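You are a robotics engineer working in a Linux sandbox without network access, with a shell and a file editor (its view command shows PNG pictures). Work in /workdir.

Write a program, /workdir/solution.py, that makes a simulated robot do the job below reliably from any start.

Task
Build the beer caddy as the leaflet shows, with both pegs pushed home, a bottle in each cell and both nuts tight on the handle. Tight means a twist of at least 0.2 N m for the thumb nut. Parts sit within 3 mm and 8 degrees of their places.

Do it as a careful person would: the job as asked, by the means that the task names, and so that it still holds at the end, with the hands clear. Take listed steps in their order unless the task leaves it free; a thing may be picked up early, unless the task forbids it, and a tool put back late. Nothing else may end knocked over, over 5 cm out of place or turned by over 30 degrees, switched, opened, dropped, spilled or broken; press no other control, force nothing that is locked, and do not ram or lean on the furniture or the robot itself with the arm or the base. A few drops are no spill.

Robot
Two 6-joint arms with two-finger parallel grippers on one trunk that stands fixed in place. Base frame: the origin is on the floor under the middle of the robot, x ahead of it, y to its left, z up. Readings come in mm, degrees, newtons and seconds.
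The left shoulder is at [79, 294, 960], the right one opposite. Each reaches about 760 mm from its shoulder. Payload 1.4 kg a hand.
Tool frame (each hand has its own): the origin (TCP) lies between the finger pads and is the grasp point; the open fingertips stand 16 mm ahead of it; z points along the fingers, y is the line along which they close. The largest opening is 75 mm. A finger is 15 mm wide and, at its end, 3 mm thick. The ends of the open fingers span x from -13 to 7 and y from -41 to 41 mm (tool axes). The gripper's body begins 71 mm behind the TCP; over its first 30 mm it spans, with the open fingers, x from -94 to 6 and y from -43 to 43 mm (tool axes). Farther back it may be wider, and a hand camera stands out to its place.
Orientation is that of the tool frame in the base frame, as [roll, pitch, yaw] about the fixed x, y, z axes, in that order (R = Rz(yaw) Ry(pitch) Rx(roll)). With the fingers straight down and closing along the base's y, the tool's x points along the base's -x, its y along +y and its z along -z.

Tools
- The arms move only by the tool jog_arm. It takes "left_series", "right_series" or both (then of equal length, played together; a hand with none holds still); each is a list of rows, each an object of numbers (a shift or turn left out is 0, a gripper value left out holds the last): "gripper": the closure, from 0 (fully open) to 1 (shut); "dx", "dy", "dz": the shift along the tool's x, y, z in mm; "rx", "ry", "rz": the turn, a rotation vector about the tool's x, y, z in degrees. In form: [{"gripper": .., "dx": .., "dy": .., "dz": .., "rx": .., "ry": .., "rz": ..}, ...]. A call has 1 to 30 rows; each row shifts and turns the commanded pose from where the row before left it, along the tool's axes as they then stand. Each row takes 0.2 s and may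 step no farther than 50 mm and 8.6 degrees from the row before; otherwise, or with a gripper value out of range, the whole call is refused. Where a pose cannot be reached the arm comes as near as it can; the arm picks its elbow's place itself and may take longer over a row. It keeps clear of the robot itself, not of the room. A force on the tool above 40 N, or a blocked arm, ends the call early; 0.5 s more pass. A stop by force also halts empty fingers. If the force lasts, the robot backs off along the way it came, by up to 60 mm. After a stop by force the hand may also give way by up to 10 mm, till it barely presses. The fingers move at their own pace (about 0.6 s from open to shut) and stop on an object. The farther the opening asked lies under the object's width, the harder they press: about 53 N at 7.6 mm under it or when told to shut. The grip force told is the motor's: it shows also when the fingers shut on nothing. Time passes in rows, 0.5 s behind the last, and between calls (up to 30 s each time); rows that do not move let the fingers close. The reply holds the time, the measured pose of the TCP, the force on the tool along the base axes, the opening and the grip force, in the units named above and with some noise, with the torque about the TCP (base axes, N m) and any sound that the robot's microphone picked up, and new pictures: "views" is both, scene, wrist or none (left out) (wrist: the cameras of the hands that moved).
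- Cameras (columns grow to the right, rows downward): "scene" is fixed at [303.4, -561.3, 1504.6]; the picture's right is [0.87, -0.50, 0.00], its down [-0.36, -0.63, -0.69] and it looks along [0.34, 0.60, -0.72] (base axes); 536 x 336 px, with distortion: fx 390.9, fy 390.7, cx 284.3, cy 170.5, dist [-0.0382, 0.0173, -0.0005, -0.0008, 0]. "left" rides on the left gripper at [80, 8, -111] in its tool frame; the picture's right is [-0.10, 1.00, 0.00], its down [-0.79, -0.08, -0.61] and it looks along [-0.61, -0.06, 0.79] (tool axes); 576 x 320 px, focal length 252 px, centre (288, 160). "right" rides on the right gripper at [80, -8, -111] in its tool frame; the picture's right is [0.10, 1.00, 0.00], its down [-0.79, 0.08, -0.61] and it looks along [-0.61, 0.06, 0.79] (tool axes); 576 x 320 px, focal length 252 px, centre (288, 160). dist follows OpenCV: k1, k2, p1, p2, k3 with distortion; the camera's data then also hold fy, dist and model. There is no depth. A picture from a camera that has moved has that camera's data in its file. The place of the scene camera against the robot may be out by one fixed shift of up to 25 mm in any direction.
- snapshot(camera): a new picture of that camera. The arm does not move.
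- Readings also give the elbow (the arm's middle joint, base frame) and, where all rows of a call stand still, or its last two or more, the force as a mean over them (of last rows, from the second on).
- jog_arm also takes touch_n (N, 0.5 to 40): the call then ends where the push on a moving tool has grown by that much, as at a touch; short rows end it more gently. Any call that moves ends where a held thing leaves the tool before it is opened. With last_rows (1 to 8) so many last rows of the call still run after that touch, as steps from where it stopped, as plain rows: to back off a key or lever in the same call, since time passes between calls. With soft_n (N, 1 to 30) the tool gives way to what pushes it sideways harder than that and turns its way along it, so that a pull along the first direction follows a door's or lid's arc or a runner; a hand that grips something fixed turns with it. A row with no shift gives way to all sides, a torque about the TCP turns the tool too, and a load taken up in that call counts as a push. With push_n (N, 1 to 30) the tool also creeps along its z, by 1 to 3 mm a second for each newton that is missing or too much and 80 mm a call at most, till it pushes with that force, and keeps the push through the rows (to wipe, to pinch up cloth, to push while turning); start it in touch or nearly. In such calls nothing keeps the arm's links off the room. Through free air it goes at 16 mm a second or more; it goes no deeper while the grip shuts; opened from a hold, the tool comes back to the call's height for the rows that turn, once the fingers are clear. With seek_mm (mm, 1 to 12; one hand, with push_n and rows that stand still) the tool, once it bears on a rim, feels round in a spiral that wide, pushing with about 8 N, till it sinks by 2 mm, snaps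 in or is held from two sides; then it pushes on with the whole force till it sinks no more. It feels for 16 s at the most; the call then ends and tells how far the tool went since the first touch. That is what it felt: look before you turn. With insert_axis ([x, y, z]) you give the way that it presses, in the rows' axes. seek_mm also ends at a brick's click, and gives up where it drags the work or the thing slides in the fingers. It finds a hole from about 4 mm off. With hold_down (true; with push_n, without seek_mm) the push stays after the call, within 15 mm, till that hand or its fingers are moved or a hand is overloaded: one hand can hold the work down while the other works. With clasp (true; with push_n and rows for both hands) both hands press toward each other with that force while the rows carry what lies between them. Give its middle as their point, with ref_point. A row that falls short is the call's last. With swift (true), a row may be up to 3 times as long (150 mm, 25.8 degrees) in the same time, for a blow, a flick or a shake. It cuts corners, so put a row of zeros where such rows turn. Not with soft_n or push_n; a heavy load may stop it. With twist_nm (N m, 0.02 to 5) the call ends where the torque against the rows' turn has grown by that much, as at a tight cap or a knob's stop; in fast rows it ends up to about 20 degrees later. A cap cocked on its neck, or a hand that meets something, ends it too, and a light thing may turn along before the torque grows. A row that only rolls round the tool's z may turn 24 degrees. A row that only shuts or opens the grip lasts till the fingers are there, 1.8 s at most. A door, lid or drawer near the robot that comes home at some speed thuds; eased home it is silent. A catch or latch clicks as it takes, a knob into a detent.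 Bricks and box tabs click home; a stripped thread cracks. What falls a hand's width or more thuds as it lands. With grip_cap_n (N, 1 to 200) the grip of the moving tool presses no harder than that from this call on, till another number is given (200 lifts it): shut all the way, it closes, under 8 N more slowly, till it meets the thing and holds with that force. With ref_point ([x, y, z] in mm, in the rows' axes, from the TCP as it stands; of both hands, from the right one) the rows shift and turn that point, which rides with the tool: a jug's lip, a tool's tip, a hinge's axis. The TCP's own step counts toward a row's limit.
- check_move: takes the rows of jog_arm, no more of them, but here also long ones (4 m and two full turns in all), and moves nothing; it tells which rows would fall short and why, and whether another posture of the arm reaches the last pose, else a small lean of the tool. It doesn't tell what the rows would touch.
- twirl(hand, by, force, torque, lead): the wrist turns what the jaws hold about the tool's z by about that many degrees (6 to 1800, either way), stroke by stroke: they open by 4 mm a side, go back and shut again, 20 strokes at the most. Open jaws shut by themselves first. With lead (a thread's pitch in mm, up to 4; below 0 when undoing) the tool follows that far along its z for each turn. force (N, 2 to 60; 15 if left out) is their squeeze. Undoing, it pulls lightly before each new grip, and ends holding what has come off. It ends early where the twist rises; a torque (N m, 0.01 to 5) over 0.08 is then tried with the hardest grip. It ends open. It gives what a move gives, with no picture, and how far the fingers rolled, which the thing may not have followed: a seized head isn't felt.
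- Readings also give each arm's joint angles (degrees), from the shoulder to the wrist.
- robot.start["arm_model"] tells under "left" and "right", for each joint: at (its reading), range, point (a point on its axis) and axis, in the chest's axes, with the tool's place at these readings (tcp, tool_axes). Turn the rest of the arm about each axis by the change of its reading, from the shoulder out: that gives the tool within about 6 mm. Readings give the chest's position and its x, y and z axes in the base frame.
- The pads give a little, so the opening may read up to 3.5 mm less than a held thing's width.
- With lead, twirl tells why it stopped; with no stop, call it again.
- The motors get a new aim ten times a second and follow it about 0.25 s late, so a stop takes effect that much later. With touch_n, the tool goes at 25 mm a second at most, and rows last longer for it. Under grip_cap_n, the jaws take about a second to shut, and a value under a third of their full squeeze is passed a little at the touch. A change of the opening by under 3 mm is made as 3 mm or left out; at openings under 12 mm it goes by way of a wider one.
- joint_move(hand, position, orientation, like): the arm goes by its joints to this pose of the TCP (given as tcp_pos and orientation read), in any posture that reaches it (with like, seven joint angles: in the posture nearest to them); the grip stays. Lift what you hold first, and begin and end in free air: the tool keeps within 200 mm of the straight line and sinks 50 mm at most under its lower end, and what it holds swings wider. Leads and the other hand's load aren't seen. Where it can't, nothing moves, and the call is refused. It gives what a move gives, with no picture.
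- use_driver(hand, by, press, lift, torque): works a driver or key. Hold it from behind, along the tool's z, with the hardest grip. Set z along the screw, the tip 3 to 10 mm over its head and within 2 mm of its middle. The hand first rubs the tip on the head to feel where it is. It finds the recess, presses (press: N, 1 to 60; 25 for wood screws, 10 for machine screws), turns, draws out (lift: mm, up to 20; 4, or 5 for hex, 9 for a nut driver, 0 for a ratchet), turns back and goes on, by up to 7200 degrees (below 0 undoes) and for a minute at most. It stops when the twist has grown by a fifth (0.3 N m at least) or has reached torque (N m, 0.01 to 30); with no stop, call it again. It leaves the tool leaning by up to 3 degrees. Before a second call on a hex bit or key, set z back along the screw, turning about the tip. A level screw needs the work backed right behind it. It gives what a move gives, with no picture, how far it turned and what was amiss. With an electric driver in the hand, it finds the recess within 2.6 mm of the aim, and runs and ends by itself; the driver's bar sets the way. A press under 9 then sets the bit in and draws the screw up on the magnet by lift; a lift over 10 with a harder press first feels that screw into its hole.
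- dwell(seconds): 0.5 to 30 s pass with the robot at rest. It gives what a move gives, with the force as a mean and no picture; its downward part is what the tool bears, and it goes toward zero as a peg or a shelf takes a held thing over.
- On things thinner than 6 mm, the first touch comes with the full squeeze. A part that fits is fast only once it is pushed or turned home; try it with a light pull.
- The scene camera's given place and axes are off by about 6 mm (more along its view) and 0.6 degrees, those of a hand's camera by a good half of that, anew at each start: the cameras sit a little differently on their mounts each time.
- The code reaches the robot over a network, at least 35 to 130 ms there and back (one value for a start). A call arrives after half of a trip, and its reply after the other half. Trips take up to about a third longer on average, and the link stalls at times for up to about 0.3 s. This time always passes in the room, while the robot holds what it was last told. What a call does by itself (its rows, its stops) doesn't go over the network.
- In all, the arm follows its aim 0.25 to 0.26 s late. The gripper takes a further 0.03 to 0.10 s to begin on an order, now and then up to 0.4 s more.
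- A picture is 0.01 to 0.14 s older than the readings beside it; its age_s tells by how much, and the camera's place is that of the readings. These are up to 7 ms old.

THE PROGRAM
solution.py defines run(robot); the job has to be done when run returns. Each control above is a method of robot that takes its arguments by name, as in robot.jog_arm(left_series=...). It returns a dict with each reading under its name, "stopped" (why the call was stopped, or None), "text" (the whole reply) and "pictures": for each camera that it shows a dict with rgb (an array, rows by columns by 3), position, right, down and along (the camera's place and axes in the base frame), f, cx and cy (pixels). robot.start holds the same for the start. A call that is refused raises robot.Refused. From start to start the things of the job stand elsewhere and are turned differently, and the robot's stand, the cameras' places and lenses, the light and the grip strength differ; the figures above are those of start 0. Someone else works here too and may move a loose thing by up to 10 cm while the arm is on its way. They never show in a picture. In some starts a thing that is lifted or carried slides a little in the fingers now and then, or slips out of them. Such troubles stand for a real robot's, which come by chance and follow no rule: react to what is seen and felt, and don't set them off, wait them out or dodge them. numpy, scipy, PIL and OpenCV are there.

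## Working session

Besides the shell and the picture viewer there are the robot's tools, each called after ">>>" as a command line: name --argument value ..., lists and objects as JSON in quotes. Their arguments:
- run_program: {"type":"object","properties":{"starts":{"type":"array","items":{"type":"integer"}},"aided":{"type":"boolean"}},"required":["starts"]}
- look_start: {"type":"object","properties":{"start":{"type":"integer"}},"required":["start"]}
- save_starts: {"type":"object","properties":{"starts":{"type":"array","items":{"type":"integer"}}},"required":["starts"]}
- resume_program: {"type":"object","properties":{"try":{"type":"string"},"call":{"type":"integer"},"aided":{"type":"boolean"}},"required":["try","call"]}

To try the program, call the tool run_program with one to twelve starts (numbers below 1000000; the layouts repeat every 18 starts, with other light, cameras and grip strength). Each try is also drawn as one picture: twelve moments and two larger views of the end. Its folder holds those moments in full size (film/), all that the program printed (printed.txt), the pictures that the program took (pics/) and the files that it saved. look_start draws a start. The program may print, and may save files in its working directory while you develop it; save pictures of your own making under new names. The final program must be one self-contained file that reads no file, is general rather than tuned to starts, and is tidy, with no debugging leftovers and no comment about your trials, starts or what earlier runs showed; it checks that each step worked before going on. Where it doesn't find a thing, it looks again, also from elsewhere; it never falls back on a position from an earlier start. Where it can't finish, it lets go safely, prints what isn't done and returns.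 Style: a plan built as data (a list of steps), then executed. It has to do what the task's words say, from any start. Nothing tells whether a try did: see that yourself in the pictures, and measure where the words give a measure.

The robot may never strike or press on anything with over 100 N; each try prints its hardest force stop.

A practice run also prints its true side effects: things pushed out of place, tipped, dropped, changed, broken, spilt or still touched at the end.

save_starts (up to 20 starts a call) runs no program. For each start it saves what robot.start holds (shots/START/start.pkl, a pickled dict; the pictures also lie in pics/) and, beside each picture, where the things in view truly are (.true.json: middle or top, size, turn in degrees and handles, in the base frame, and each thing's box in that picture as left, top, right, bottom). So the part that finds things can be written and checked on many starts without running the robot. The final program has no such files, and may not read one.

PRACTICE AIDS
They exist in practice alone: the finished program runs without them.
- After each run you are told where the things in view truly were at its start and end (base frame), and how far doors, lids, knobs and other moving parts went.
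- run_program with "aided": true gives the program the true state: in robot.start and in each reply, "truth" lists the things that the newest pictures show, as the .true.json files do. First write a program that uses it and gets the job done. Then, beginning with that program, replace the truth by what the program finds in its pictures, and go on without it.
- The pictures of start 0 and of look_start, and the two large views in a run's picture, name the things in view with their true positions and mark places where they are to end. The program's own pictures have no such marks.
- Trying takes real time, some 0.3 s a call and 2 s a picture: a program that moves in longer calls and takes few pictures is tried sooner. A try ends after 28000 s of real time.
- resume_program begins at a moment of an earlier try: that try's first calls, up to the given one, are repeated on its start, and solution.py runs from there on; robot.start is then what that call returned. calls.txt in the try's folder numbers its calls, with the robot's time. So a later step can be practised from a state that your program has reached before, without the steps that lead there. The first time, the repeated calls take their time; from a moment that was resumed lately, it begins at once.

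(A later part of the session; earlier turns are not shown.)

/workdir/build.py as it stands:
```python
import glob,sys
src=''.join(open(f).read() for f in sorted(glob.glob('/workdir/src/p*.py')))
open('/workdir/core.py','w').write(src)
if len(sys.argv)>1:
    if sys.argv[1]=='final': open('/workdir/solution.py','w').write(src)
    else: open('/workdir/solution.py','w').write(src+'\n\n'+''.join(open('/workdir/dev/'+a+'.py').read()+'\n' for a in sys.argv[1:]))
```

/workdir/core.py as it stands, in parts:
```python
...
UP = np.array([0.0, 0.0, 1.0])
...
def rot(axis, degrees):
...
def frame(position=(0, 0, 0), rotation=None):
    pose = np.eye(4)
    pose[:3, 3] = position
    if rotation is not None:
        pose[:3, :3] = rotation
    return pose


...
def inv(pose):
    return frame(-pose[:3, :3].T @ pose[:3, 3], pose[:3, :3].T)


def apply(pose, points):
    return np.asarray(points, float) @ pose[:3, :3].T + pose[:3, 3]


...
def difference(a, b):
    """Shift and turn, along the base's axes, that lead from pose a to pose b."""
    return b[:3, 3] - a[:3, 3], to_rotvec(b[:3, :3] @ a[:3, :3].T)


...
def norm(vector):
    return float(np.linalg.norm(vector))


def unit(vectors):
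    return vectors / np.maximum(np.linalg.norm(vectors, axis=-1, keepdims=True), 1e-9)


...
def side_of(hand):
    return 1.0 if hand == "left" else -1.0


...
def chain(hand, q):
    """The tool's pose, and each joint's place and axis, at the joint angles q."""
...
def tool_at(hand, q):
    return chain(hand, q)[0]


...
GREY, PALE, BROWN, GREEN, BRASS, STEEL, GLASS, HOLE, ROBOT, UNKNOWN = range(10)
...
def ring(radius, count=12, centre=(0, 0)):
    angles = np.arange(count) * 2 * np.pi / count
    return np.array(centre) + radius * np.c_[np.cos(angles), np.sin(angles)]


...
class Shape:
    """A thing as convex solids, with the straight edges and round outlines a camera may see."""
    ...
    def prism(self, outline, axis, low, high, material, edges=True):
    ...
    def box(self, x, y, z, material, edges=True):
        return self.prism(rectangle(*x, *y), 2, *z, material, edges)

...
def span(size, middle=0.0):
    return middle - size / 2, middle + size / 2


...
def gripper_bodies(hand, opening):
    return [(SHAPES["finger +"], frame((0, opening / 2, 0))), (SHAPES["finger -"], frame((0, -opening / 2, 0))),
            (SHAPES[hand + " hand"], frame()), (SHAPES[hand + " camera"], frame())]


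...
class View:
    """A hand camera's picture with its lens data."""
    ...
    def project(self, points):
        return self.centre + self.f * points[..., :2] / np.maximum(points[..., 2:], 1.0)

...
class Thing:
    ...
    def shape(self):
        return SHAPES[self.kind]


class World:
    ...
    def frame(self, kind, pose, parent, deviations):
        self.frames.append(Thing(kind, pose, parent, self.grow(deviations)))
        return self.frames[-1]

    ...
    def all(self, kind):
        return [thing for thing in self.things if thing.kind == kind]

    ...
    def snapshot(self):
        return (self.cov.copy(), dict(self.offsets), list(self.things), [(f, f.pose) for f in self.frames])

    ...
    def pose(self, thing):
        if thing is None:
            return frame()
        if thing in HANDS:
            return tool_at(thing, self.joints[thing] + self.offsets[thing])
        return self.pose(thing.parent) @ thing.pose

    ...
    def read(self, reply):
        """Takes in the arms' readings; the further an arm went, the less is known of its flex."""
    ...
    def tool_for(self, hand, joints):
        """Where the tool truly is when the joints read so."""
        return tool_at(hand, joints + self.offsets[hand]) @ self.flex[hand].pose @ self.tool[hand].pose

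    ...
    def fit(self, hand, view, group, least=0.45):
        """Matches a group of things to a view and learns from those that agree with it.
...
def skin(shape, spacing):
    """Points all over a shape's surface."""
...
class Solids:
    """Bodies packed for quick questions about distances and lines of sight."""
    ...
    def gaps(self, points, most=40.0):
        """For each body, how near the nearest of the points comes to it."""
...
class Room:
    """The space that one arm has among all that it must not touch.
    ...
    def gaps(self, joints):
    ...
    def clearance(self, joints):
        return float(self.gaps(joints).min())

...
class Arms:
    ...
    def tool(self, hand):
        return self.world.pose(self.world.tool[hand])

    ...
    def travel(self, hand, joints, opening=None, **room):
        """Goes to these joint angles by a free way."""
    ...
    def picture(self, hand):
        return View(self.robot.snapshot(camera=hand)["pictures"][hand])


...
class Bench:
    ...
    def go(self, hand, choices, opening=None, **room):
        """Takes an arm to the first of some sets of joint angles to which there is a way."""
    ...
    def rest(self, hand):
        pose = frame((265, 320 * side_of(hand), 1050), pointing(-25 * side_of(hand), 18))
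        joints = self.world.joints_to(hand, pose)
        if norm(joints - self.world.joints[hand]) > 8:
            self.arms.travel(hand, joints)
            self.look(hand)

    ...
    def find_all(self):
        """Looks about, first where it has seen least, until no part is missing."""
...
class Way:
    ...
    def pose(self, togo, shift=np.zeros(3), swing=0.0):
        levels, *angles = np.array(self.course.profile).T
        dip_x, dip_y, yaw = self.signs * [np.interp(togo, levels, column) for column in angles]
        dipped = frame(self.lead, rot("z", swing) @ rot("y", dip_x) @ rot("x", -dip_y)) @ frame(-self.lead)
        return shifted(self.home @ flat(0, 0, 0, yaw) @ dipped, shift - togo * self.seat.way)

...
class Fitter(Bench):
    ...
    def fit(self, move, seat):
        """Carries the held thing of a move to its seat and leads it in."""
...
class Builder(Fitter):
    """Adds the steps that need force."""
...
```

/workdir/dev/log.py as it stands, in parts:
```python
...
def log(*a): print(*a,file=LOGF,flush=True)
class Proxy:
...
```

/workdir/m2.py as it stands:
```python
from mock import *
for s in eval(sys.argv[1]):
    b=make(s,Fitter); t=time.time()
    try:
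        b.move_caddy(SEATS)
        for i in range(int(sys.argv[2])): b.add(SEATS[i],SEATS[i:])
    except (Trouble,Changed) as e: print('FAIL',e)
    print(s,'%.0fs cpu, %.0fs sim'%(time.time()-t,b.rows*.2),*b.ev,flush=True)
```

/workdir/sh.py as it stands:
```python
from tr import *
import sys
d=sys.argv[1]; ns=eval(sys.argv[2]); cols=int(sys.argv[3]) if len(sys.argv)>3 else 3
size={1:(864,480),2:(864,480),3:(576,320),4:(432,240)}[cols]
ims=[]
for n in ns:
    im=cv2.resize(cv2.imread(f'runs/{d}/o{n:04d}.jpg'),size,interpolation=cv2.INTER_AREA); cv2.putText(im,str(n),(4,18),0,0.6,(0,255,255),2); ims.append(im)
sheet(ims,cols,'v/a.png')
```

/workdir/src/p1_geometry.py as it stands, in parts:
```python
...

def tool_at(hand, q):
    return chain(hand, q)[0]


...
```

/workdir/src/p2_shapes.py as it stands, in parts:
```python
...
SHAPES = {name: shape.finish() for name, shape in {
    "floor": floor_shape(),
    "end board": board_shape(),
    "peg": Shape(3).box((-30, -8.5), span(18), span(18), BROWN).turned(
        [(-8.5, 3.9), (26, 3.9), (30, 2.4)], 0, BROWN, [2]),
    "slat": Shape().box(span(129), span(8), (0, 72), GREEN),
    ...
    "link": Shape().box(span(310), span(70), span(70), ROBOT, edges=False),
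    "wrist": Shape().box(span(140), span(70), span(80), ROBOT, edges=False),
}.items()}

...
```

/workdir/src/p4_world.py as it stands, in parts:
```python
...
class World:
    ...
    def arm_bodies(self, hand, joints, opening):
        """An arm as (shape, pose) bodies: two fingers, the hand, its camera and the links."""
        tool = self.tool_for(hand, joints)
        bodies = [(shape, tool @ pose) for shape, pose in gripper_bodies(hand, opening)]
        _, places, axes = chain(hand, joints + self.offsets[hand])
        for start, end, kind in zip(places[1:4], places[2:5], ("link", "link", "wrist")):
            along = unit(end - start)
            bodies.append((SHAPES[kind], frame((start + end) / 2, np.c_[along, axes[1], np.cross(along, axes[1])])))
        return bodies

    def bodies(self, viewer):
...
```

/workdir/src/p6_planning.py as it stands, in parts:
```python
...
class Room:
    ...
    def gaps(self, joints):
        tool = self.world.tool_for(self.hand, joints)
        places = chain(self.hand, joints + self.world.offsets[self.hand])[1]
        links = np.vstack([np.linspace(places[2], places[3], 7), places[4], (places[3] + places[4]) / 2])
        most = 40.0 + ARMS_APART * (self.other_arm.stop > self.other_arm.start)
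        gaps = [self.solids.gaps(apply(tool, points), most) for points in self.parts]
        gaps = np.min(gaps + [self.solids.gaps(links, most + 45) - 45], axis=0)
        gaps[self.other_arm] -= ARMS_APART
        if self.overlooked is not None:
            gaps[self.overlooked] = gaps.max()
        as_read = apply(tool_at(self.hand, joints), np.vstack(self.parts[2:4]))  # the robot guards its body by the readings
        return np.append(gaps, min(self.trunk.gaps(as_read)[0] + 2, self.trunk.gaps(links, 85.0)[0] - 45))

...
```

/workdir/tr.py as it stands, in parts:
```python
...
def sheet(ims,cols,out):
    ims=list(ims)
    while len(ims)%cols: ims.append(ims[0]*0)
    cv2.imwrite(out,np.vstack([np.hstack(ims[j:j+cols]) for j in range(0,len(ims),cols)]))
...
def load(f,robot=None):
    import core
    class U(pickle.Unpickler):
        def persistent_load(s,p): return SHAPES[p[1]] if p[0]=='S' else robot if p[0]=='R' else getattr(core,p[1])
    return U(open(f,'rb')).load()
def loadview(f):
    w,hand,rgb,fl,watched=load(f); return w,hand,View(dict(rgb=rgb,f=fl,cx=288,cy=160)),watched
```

```bash
cd /workdir && cat > f2.py <<'E'
from tr import *
D=pickle.load(open('runs/019_start0/arm.pkl','rb'))
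exec(open('armmodel.py').read())
ims=[]
for d in D:
    if 'scene' in d:
        s=d['scene']; cam=frame(s['position'],np.c_[s['right'],s['down'],s['along']]); v=View(s); im=v.rgb
    else: cam=d['cam']; v=View(dict(rgb=d['rgb'],f=d['f'],cx=288,cy=160)); im=v.rgb
    S=1.6; im=cv2.resize((255*(im[:,:,::-1]/255.)**0.6).astype(np.uint8),None,fx=S,fy=S,interpolation=cv2.INTER_CUBIC)
    for k,(sh,T) in enumerate(bodies(d)):
        for pc in sh.solids:
            P=apply(inv(cam)@T,pc.corners)
            if P[:,2].min()>20: cv2.polylines(im,[cv2.convexHull(((v.project(P)+.5)*S).astype(np.int32))],True,[(0,255,0),(0,0,255),(255,128,0)][k%3],1,cv2.LINE_AA)
    o=np.zeros((540,922,3),np.uint8); o[:im.shape[0],:im.shape[1]]=im if 'scene' in d else im[::-1,::-1]; ims.append(o)
print(len(ims))
import sys
sheet([ims[i] for i in eval(sys.argv[1])],2,'v/a.png')
E
cat > armmodel.py <<'E'
def frames(hand,q):
    s=side_of(hand); _,pl,_=chain(hand,q)
    r2=rot('z',-s*q[0])@rot('y',q[1]); r3=r2@rot('y',q[2]-90); r4=r3@rot('y',q[3]); r5=r4@rot('z',s*(q[4]-90))
    return [frame(pl[1],r2),frame(pl[2],r3),frame(pl[3],r4),frame(pl[4],r5)]
L2=Shape().box(span(66),span(70),(-33,297),ROBOT)
L3=Shape().box((20,245),span(50),(33,87),ROBOT).prism(ring(33,12),1,-33,33,ROBOT).prism(ring(30,12,(245,60)),1,-33,33,ROBOT)
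L4=Shape().prism(ring(29,12,(74,0)),2,0,60,ROBOT).box((0,74),span(60),(-20,30),ROBOT)
def bodies(d):
    F=frames('right',d['q'])
    return [(L2,F[0]),(L3,F[1]),(L4,F[2])]+[(sh,d['tool']@T) for sh,T in gripper_bodies('right',d['op'])]
E
python f2.py "range(6)"
```

```text
3Traceback (most recent call last):
  File "/workdir/f2.py", line 17, in <module>
    sheet([ims[i] for i in eval(sys.argv[1])],2,'v/a.png')
           ~~~^^^
IndexError: list index out of range
```

View /workdir/v/a.png

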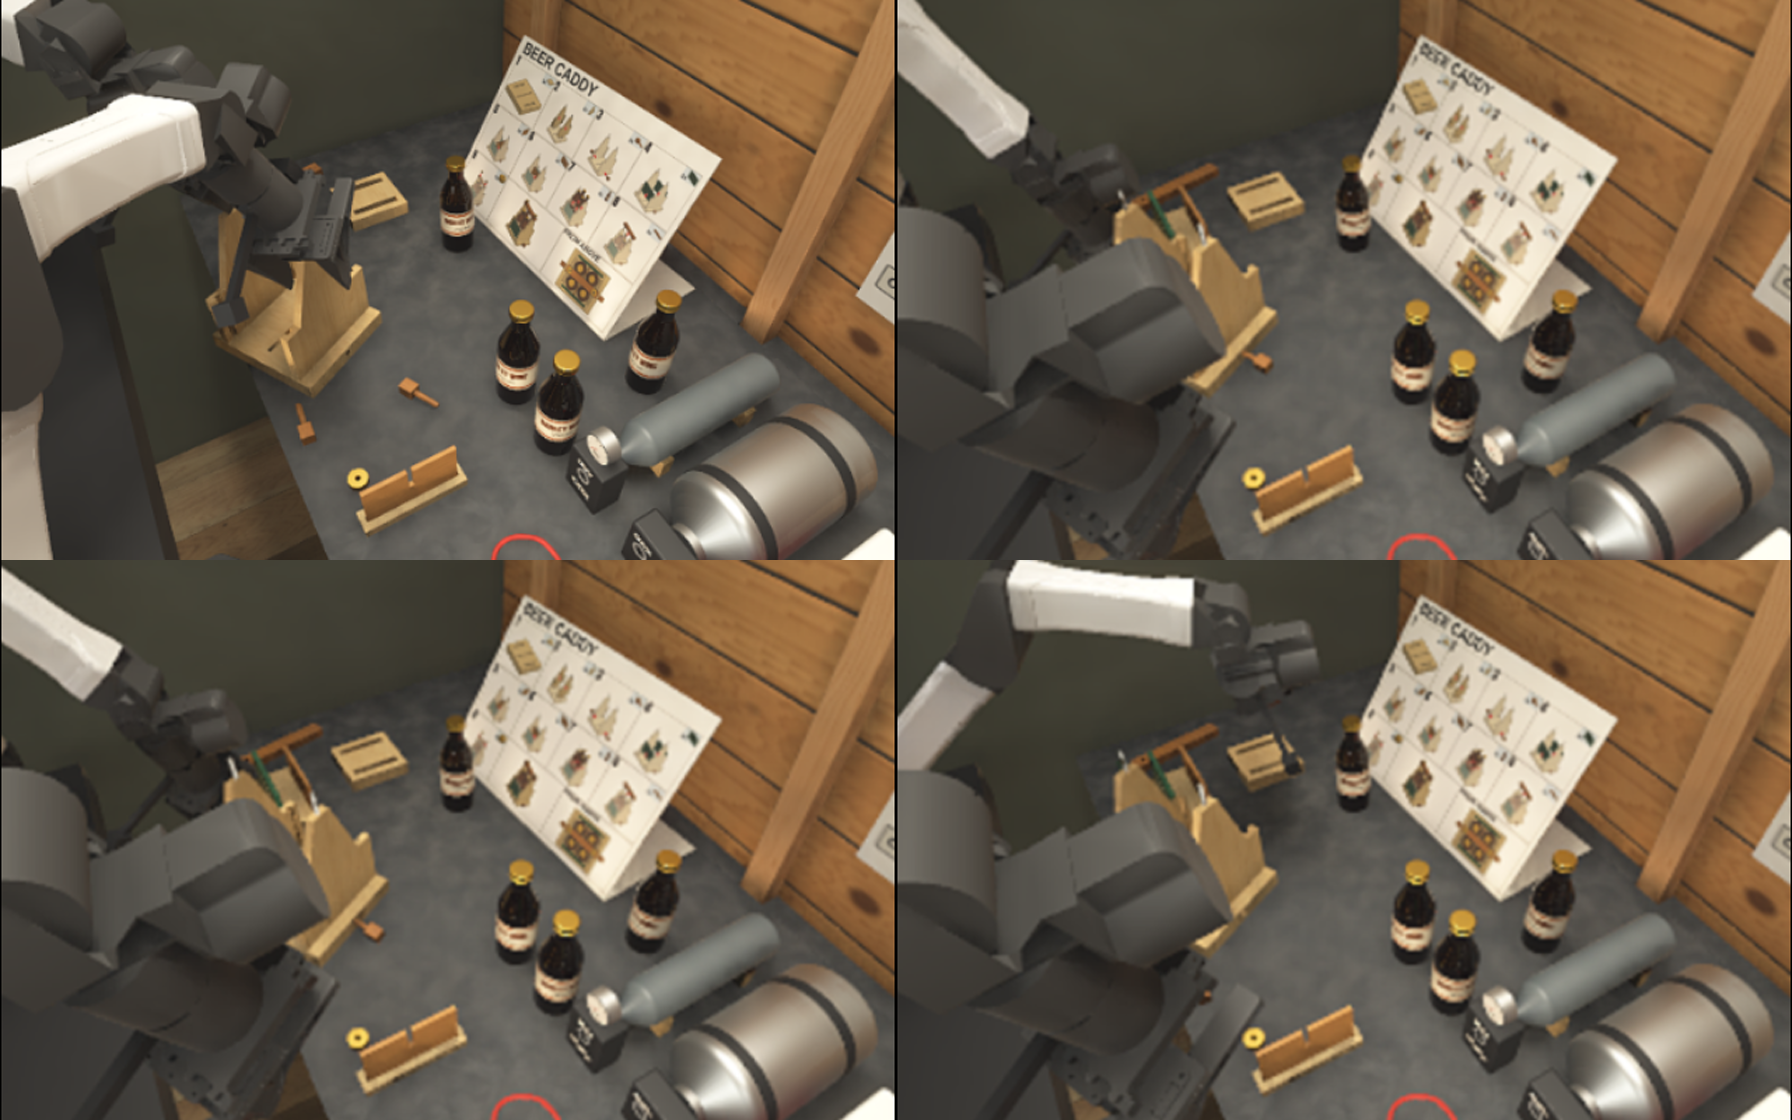

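```bash
cd /workdir && cat > dev/e6.py <<'E'
def run(robot):
    b=Builder(Proxy(robot)); b.find_all(); w=b.world; A=b.arms; out=[]
    b.rest('left'); b.rest('right'); rnd=np.random.default_rng(0)
    for q in ([25,0,100,-5,90,0],[25,0,95,70,90,0],[25,-5,110,-20,140,60]):
        q=np.array(q,float); b.rest('left'); A.travel('right',q)
        _,pl,ax=chain('right',q); P=(pl[3]+pl[4])/2; R=Room(w,'left')
        c=[]
        for j in rnd.uniform([-20,-60,30,-80,10,-110],[90,70,150,80,170,110],(40000,6)):
            C=w.tool_for('left',j)@w.camera['left'].pose; r=P-C[:3,3]
            if 220<norm(r)<420 and unit(r)@C[:3,2]>0.9 and apply(inv(C),P)[1]>-20 and R.clearance(j)>25: c.append((j,unit(-r),norm(r)))
        log(len(c))
        for d in (ax[1],unit(ax[1]+UP*1.5),unit(ax[1]-UP*0.7),unit(ax[1]+1.5*np.cross(ax[1],UP))):
            V=[j for j,_,_ in sorted(c,key=lambda e:-e[1]@d+e[2]/2000)]
            try: b.go('left',V)
            except NoWay: continue
            v=A.picture('left'); w.fit('left',v,w.fingers['right'],0.5)
            out.append(dict(rgb=v.rgb,f=v.f,cam=w.pose(w.camera['left']),q=w.joints['right']+w.offsets['right'],tool=A.tool('right'),op=w.opening['right']))
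        s=A.robot.snapshot(camera='scene')['pictures']['scene']; out.append(dict(scene=s,q=w.joints['right']+w.offsets['right'],tool=A.tool('right'),op=w.opening['right']))
        pickle.dump(out,open('arm.pkl','wb'))
E
python build.py log e6
```

```text
(no output)
```

>>> run_program --starts '[0]'

```text
start 0: the program ran to its end; ended at 126 s after 44 calls; force stops 0; side effects: none; picture: runs/020_start0/film.png
truly, at the start (base frame, mm): caddy floor middle [545.0, 105.0, 752.0], turned -95.0 degrees; end board middle [595.0, 372.0, 862.0], turned -90.0 degrees; locking peg middle [488.0, -77.0, 749.0], turned -64.0 degrees; side slat middle [360.0, 320.0, 780.0], turned -90.0 degrees; end board middle [595.0, 308.0, 862.0], turned 90.0 degrees; locking peg middle [337.0, -39.0, 749.0], turned -96.0 degrees; side slat middle [412.0, 320.0, 780.0], turned -90.0 degrees; notched divider middle [415.0, -205.0, 780.0], turned 0.0 degrees; forked divider middle [464.0, 320.0, 776.0], turned -90.0 degrees; handle bar middle [408.0, 45.0, 748.0], turned -93.0 degrees; stubby bottle middle [608.0, -130.0, 824.0], turned -159.0 degrees; stubby bottle middle [684.0, 173.0, 824.0], turned 79.0 degrees; stubby bottle middle [772.0, -205.0, 824.0], turned -4.0 degrees; stubby bottle middle [610.0, -219.0, 824.0], turned -113.0 degrees; thumb nut middle [649.0, -59.0, 747.0], turned 141.0 degrees; thumb nut middle [367.0, -151.0, 747.0], turned -162.0 degrees
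truly, at the end (base frame, mm): caddy floor middle [545.0, 105.0, 752.0], turned -95.0 degrees; end board middle [595.0, 372.0, 862.0], turned -90.0 degrees; locking peg middle [488.0, -77.0, 749.0], turned -64.0 degrees; side slat middle [360.0, 320.0, 780.0], turned -90.0 degrees; end board middle [595.0, 308.0, 862.0], turned 90.0 degrees; locking peg middle [337.0, -39.0, 749.0], turned -96.0 degrees; side slat middle [412.0, 320.0, 780.0], turned -90.0 degrees; notched divider middle [415.0, -205.0, 780.0], turned 0.0 degrees; forked divider middle [464.0, 320.0, 776.0], turned -90.0 degrees; handle bar middle [408.0, 45.0, 748.0], turned -93.0 degrees; stubby bottle middle [608.0, -130.0, 824.0], turned -159.0 degrees; stubby bottle middle [684.0, 173.0, 824.0], turned 79.0 degrees; stubby bottle middle [772.0, -205.0, 824.0], turned -4.0 degrees; stubby bottle middle [610.0, -219.0, 824.0], turned -113.0 degrees; thumb nut middle [367.0, -151.0, 747.0], turned -162.0 degrees
```

```bash
cd /workdir && sed -i 's/019_start0/020_start0/' f2.py && python f2.py "range(6)"
```

```text
15
```

View /workdir/v/a.png

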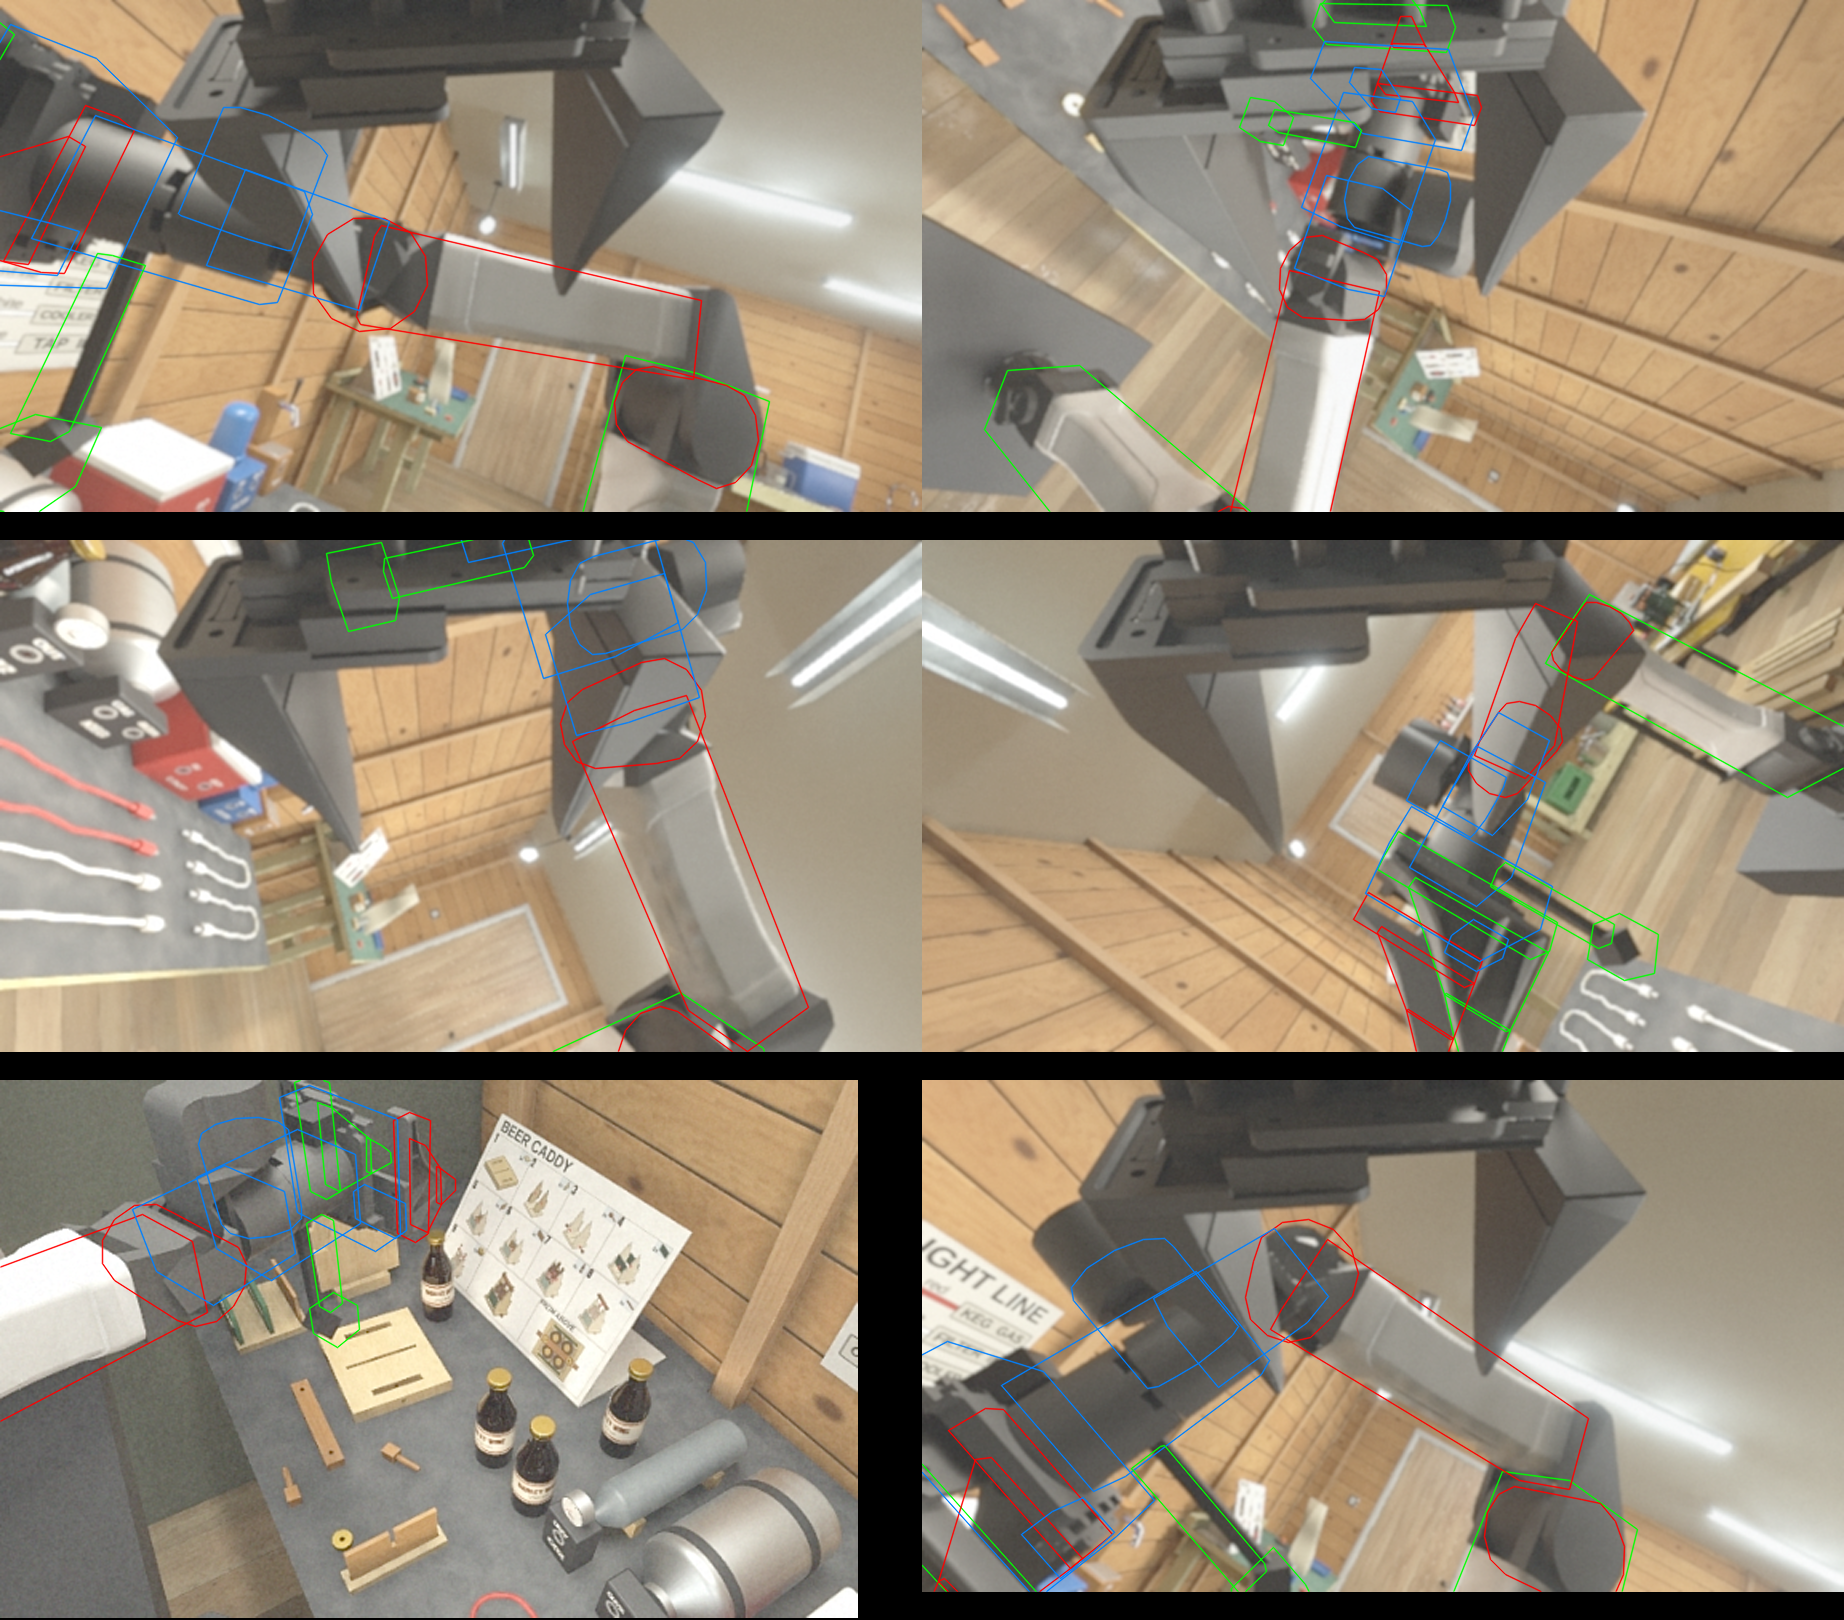

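```bash
cd /workdir && python - <<'E'
s=open('armmodel.py').read()
s=s.replace("L4=Shape().prism(ring(29,12,(74,0)),2,0,60,ROBOT).box((0,74),span(60),(-20,30),ROBOT)","L4=Shape().prism(ring(31,12,(74,0)),2,-30,90,ROBOT).prism([(0,-25),(45,30),(74,30),(74,90),(40,90),(0,30)],1,-32,32,ROBOT)")
s=s.replace("box((20,245),span(50),(33,87),ROBOT)","box((-15,245),span(52),(33,88),ROBOT)")
open('armmodel.py','w').write(s)
E
python f2.py "[6,8,9,10,11,14]"
```

```text
15
```

View /workdir/v/a.png

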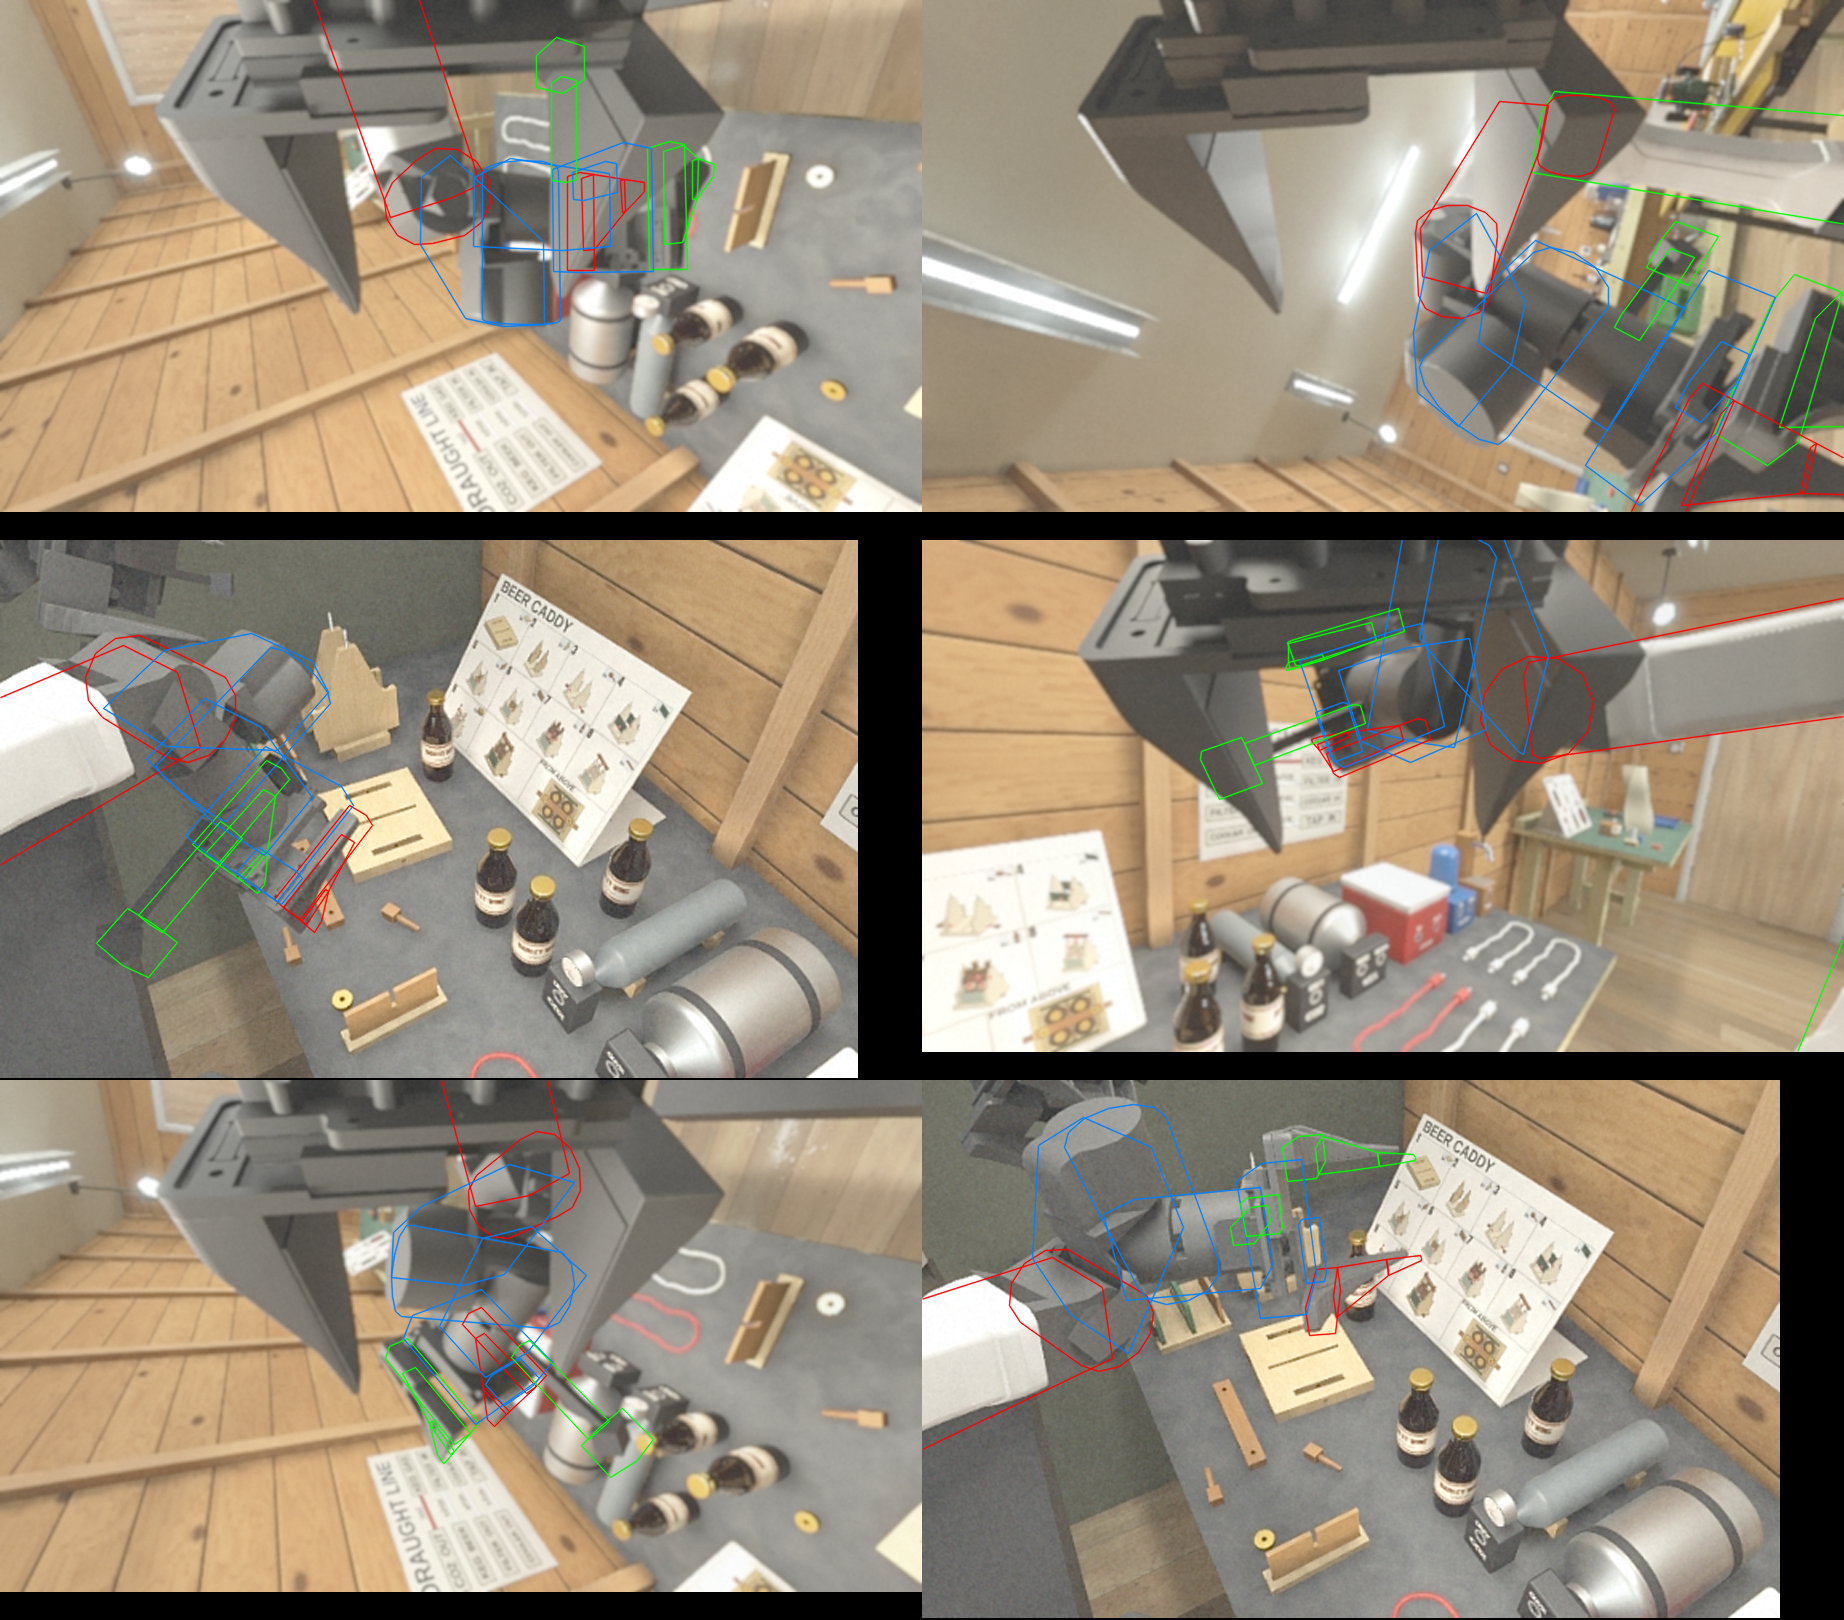

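```bash
cd /workdir && cat > f3.py <<'E'
from tr import *
exec(open('armmodel.py').read())
C=pickle.load(open('runs/018_start0/calls.pkl','rb'))
for wn in (144,148):
  w,hand,view,_=loadview('runs/018_start0/w%04d.pkl'%wn)
  for c in C:
    if c['n'] in(143,145,147,149,150):
        q=c['after']['left']; F=frames('left',q+w.offsets['left']); fix=w.tool_for('left',q)@inv(tool_at('left',q+w.offsets['left']))
        t=w.all('end board')[1]; pts=apply(w.pose(t),skin(t.shape,3.0))
        print(wn,c['n'],[Solids([(L4,T)]).gaps(pts).round(1) for T in (F[2],fix@F[2])],difference(F[2],fix@F[2])[0].round(1), w.pose(t)[:3,2]*205, [Solids([(sh,w.tool_for('left',q)@T)]).gaps(pts).round(1) for sh,T in gripper_bodies('left',21)])
E
OMP_NUM_THREADS=1 python f3.py; python sh.py 018_start0 "[144,146,148,157]" 2
```

```text
144 143 [array([9.3]), array([10.9])] [-2.9 -0.1  1. ] [  0.26  -0.17 205.  ] [array([40.]), array([36.5]), array([40.]), array([40.])]
144 145 [array([-5.1]), array([-2.9])] [-2.9 -0.1  1. ] [  0.26  -0.17 205.  ] [array([40.]), array([29.7]), array([30.7]), array([40.])]
144 147 [array([-8.5]), array([-6.4])] [-3.  -0.1  0.9] [  0.26  -0.17 205.  ] [array([40.]), array([25.6]), array([25.7]), array([40.])]
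144 149 [array([-8.7]), array([-6.7])] [-3.  -0.1  0.9] [  0.26  -0.17 205.  ] [array([40.]), array([25.3]), array([25.2]), array([40.])]
144 150 [array([-9.2]), array([-7.1])] [-3.  -0.1  0.9] [  0.26  -0.17 205.  ] [array([40.]), array([24.3]), array([24.]), array([40.])]
148 143 [array([9.4]), array([13.3])] [-2.9  2.1  2.8] [  0.3   -0.17 205.  ] [array([40.]), array([37.3]), array([40.]), array([40.])]
148 145 [array([-5.1]), array([-0.1])] [-2.9  2.1  2.8] [  0.3   -0.17 205.  ] [array([40.]), array([30.5]), array([32.4]), array([40.])]
148 147 [array([-8.5]), array([-3.5])] [-3.   2.1  2.8] [  0.3   -0.17 205.  ] [array([40.]), array([26.6]), array([27.3]), array([40.])]
148 149 [array([-8.7]), array([-3.8])] [-3.   2.   2.8] [  0.3   -0.17 205.  ] [array([40.]), array([26.1]), array([26.6]), array([40.])]
148 150 [array([-9.2]), array([-4.3])] [-3.   2.1  2.8] [  0.3   -0.17 205.  ] [array([40.]), array([25.2]), array([25.3]), array([40.])]
```

View /workdir/v/a.png

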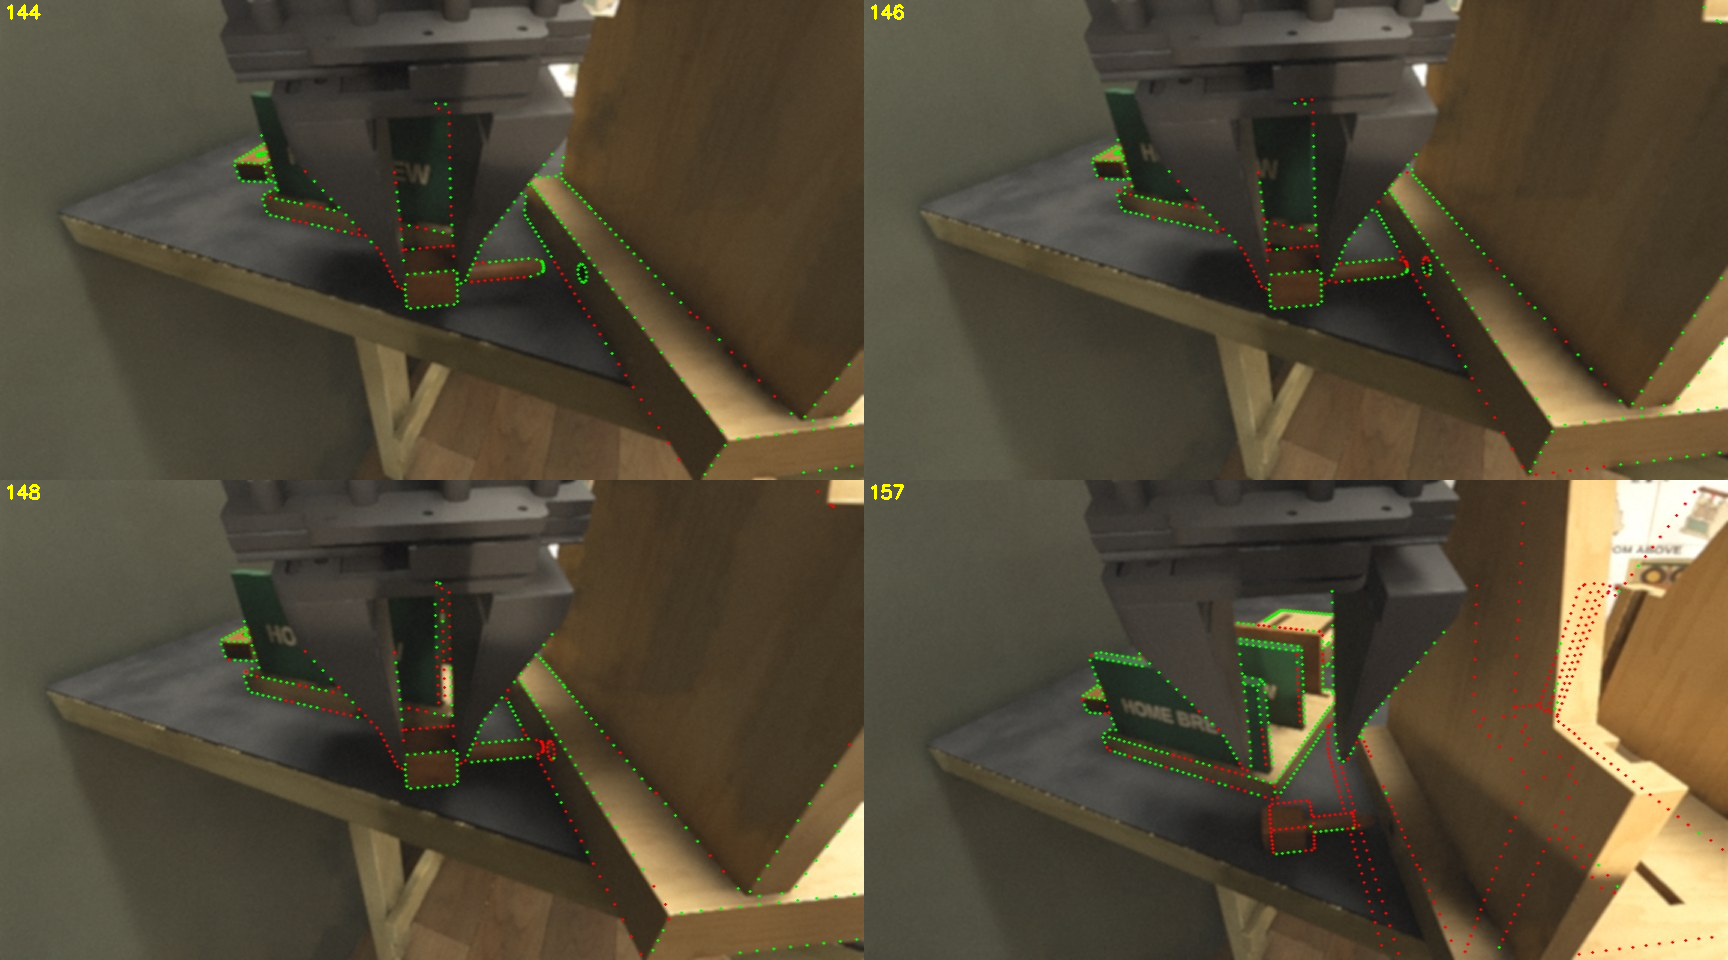

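```bash
cd /workdir && python - <<'E'
import re
def sub(f,a,b,n=1):
    s=open(f).read(); assert a in s,(f,a); open(f,'w').write(s.replace(a,b,n))
sub('src/p2_shapes.py','''    "wrist": Shape().box(span(140), span(70), span(80), ROBOT, edges=False),
''','''    "wrist": Shape().prism(ring(31, 12, (37, 0)), 2, -30, 90, ROBOT, edges=False).prism(
        [(-67, -20), (-37, -30), (37, 30), (37, 90), (3, 90), (-67, 20)], 1, -32, 32, ROBOT, edges=False),
''')
sub('src/p4_world.py','''        _, places, axes = chain(hand, joints + self.offsets[hand])
        for start, end, kind in zip(places[1:4], places[2:5], ("link", "link", "wrist")):
            along = unit(end - start)
            bodies.append((SHAPES[kind], frame((start + end) / 2, np.c_[along, axes[1], np.cross(along, axes[1])])))
        return bodies
''','''        _, places, axes = chain(hand, joints + self.offsets[hand])
        return bodies + [(SHAPES[kind], link_frame(start, end, axes[1]))
                         for start, end, kind in zip(places[1:4], places[2:5], ("link", "link", "wrist"))]
''')
sub('src/p1_geometry.py','''def tool_at(hand, q):''','''def link_frame(start, end, axis):
    along = unit(end - start)
    return frame((start + end) / 2, np.c_[along, axis, np.cross(along, axis)])


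def tool_at(hand, q):''')
sub('src/p6_planning.py','''        places = chain(self.hand, joints + self.world.offsets[self.hand])[1]
''','''        _, places, axes = chain(self.hand, joints + self.world.offsets[self.hand])
        wrist = apply(link_frame(places[3], places[4], axes[1]), skin(SHAPES["wrist"], 16.0))
''')
sub('src/p6_planning.py','''[self.solids.gaps(links, most + 45) - 45], axis=0)''','''[self.solids.gaps(links, most + 42) - 42, self.solids.gaps(wrist, most + 6) - 6], axis=0)''')
E
grep -iE "sound|click|thud" runs/01*/log.txt | head; grep "peg right" runs/018_start0/log.txt | tail -12 | cut -c1-60; python build.py; export OMP_NUM_THREADS=1; (timeout 560 python m2.py "range(0,18,2)" 15 > v/o1.txt 2>&1 &  timeout 560 python m2.py "range(1,18,2)" 15 > v/o2.txt 2>&1; wait); cat v/o1.txt v/o2.txt | cut -c1-420
```

```text
   peg right 216.2 4.0 [ 3.41 -5.65 -1.29] [-0.38 -0.14 -0.5
   peg right 204.2 4.0 [ 3.29 -7.24 -0.32] [ 0.    0.08 -0.1
   peg right 201.7 4.0 [ 3.23 -6.16 -0.83] [-0.44 -0.04 -0.7
   peg right 201.7 7.0 [ 3.03 -6.16 -1.24] [-0.44  0.06 -0.7
   peg right 200.3 10.0 [ 2.9  -6.16 -0.66] [-0.35  0.06 -0.
   peg right 198.6 13.0 [ 2.33 -5.97 -0.58] [-0.26  0.16 -0.
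   peg right 197.4 16.0 [ 1.92 -5.85 -0.18] [-0.25  0.16 -0.
   peg right 195.1 16.0 [ 1.32 -5.33 -0.49] [-0.16  0.37 -0.
   peg right 195.3 19.0 [ 1.96 -5.24 -0.17] [-0.25  0.26 -0.
   peg right 193.8 22.0 [ 1.25 -5.17 -0.39] [-0.15  0.37 -0.
   peg right 192.4 25.0 [ 1.09 -5.06  0.  ] [-0.06  0.47 -0.
   peg right 190.9 28.0 [ 0.87 -4.89 -0.01] [ 0.04  0.58 -0.
FAIL the right arm has no free way
0 49s cpu, 194s sim l:handle l:floor l:end l:end r:peg l:peg
FAIL the right arm has no free way
2 67s cpu, 307s sim l:handle r:nut r:floor l:end l:end r:peg r:peg r:bottle r:peg l:slat
FAIL the left arm has no free way
4 105s cpu, 520s sim r:nut l:floor l:end l:end r:bottle r:bottle r:peg l:peg r:peg l:slat l:slat r:notched l:forked
FAIL there is no place for the caddy that the arms can reach
6 68s cpu, 309s sim l:handle r:nut l:floor l:end l:end l:bottle r:peg r:peg r:peg
FAIL there is no place to which the peg can be moved
8 30s cpu, 132s sim r:peg r:floor r:end l:end
FAIL the right arm has no free way
10 96s cpu, 327s sim l:handle l:floor l:end l:end l:bottle l:bottle r:peg l:peg r:bottle r:peg l:slat
FAIL the right arm has no free way
12 40s cpu, 110s sim l:bottle l:peg l:nut l:floor l:end
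FAIL the left arm has no free way
1 103s cpu, 574s sim l:handle r:peg l:nut r:nut l:floor l:end l:end l:bottle r:peg r:peg r:peg l:slat l:slat r:notched l:forked
FAIL there is no place to which the peg can be moved
3 32s cpu, 162s sim r:peg l:handle r:floor l:end l:end
5 189s cpu, 918s sim l:handle l:bottle r:floor l:end l:end r:bottle r:peg l:bottle r:peg r:peg l:slat l:slat r:notched l:forked l:bottle r:bottle r:bottle r:bottle l:handle l:nut l:nut
FAIL the right arm has no free way
7 95s cpu, 300s sim r:nut r:nut r:floor l:end l:end r:bottle r:peg r:peg l:bottle r:peg
FAIL there is no place to which the peg can be moved
9 53s cpu, 247s sim l:handle r:peg l:bottle l:nut r:floor l:end l:end r:peg
FAIL there is no place to which the peg can be moved
11 66s cpu, 264s sim l:bottle r:peg l:nut r:floor l:end l:end r:peg r:peg
```

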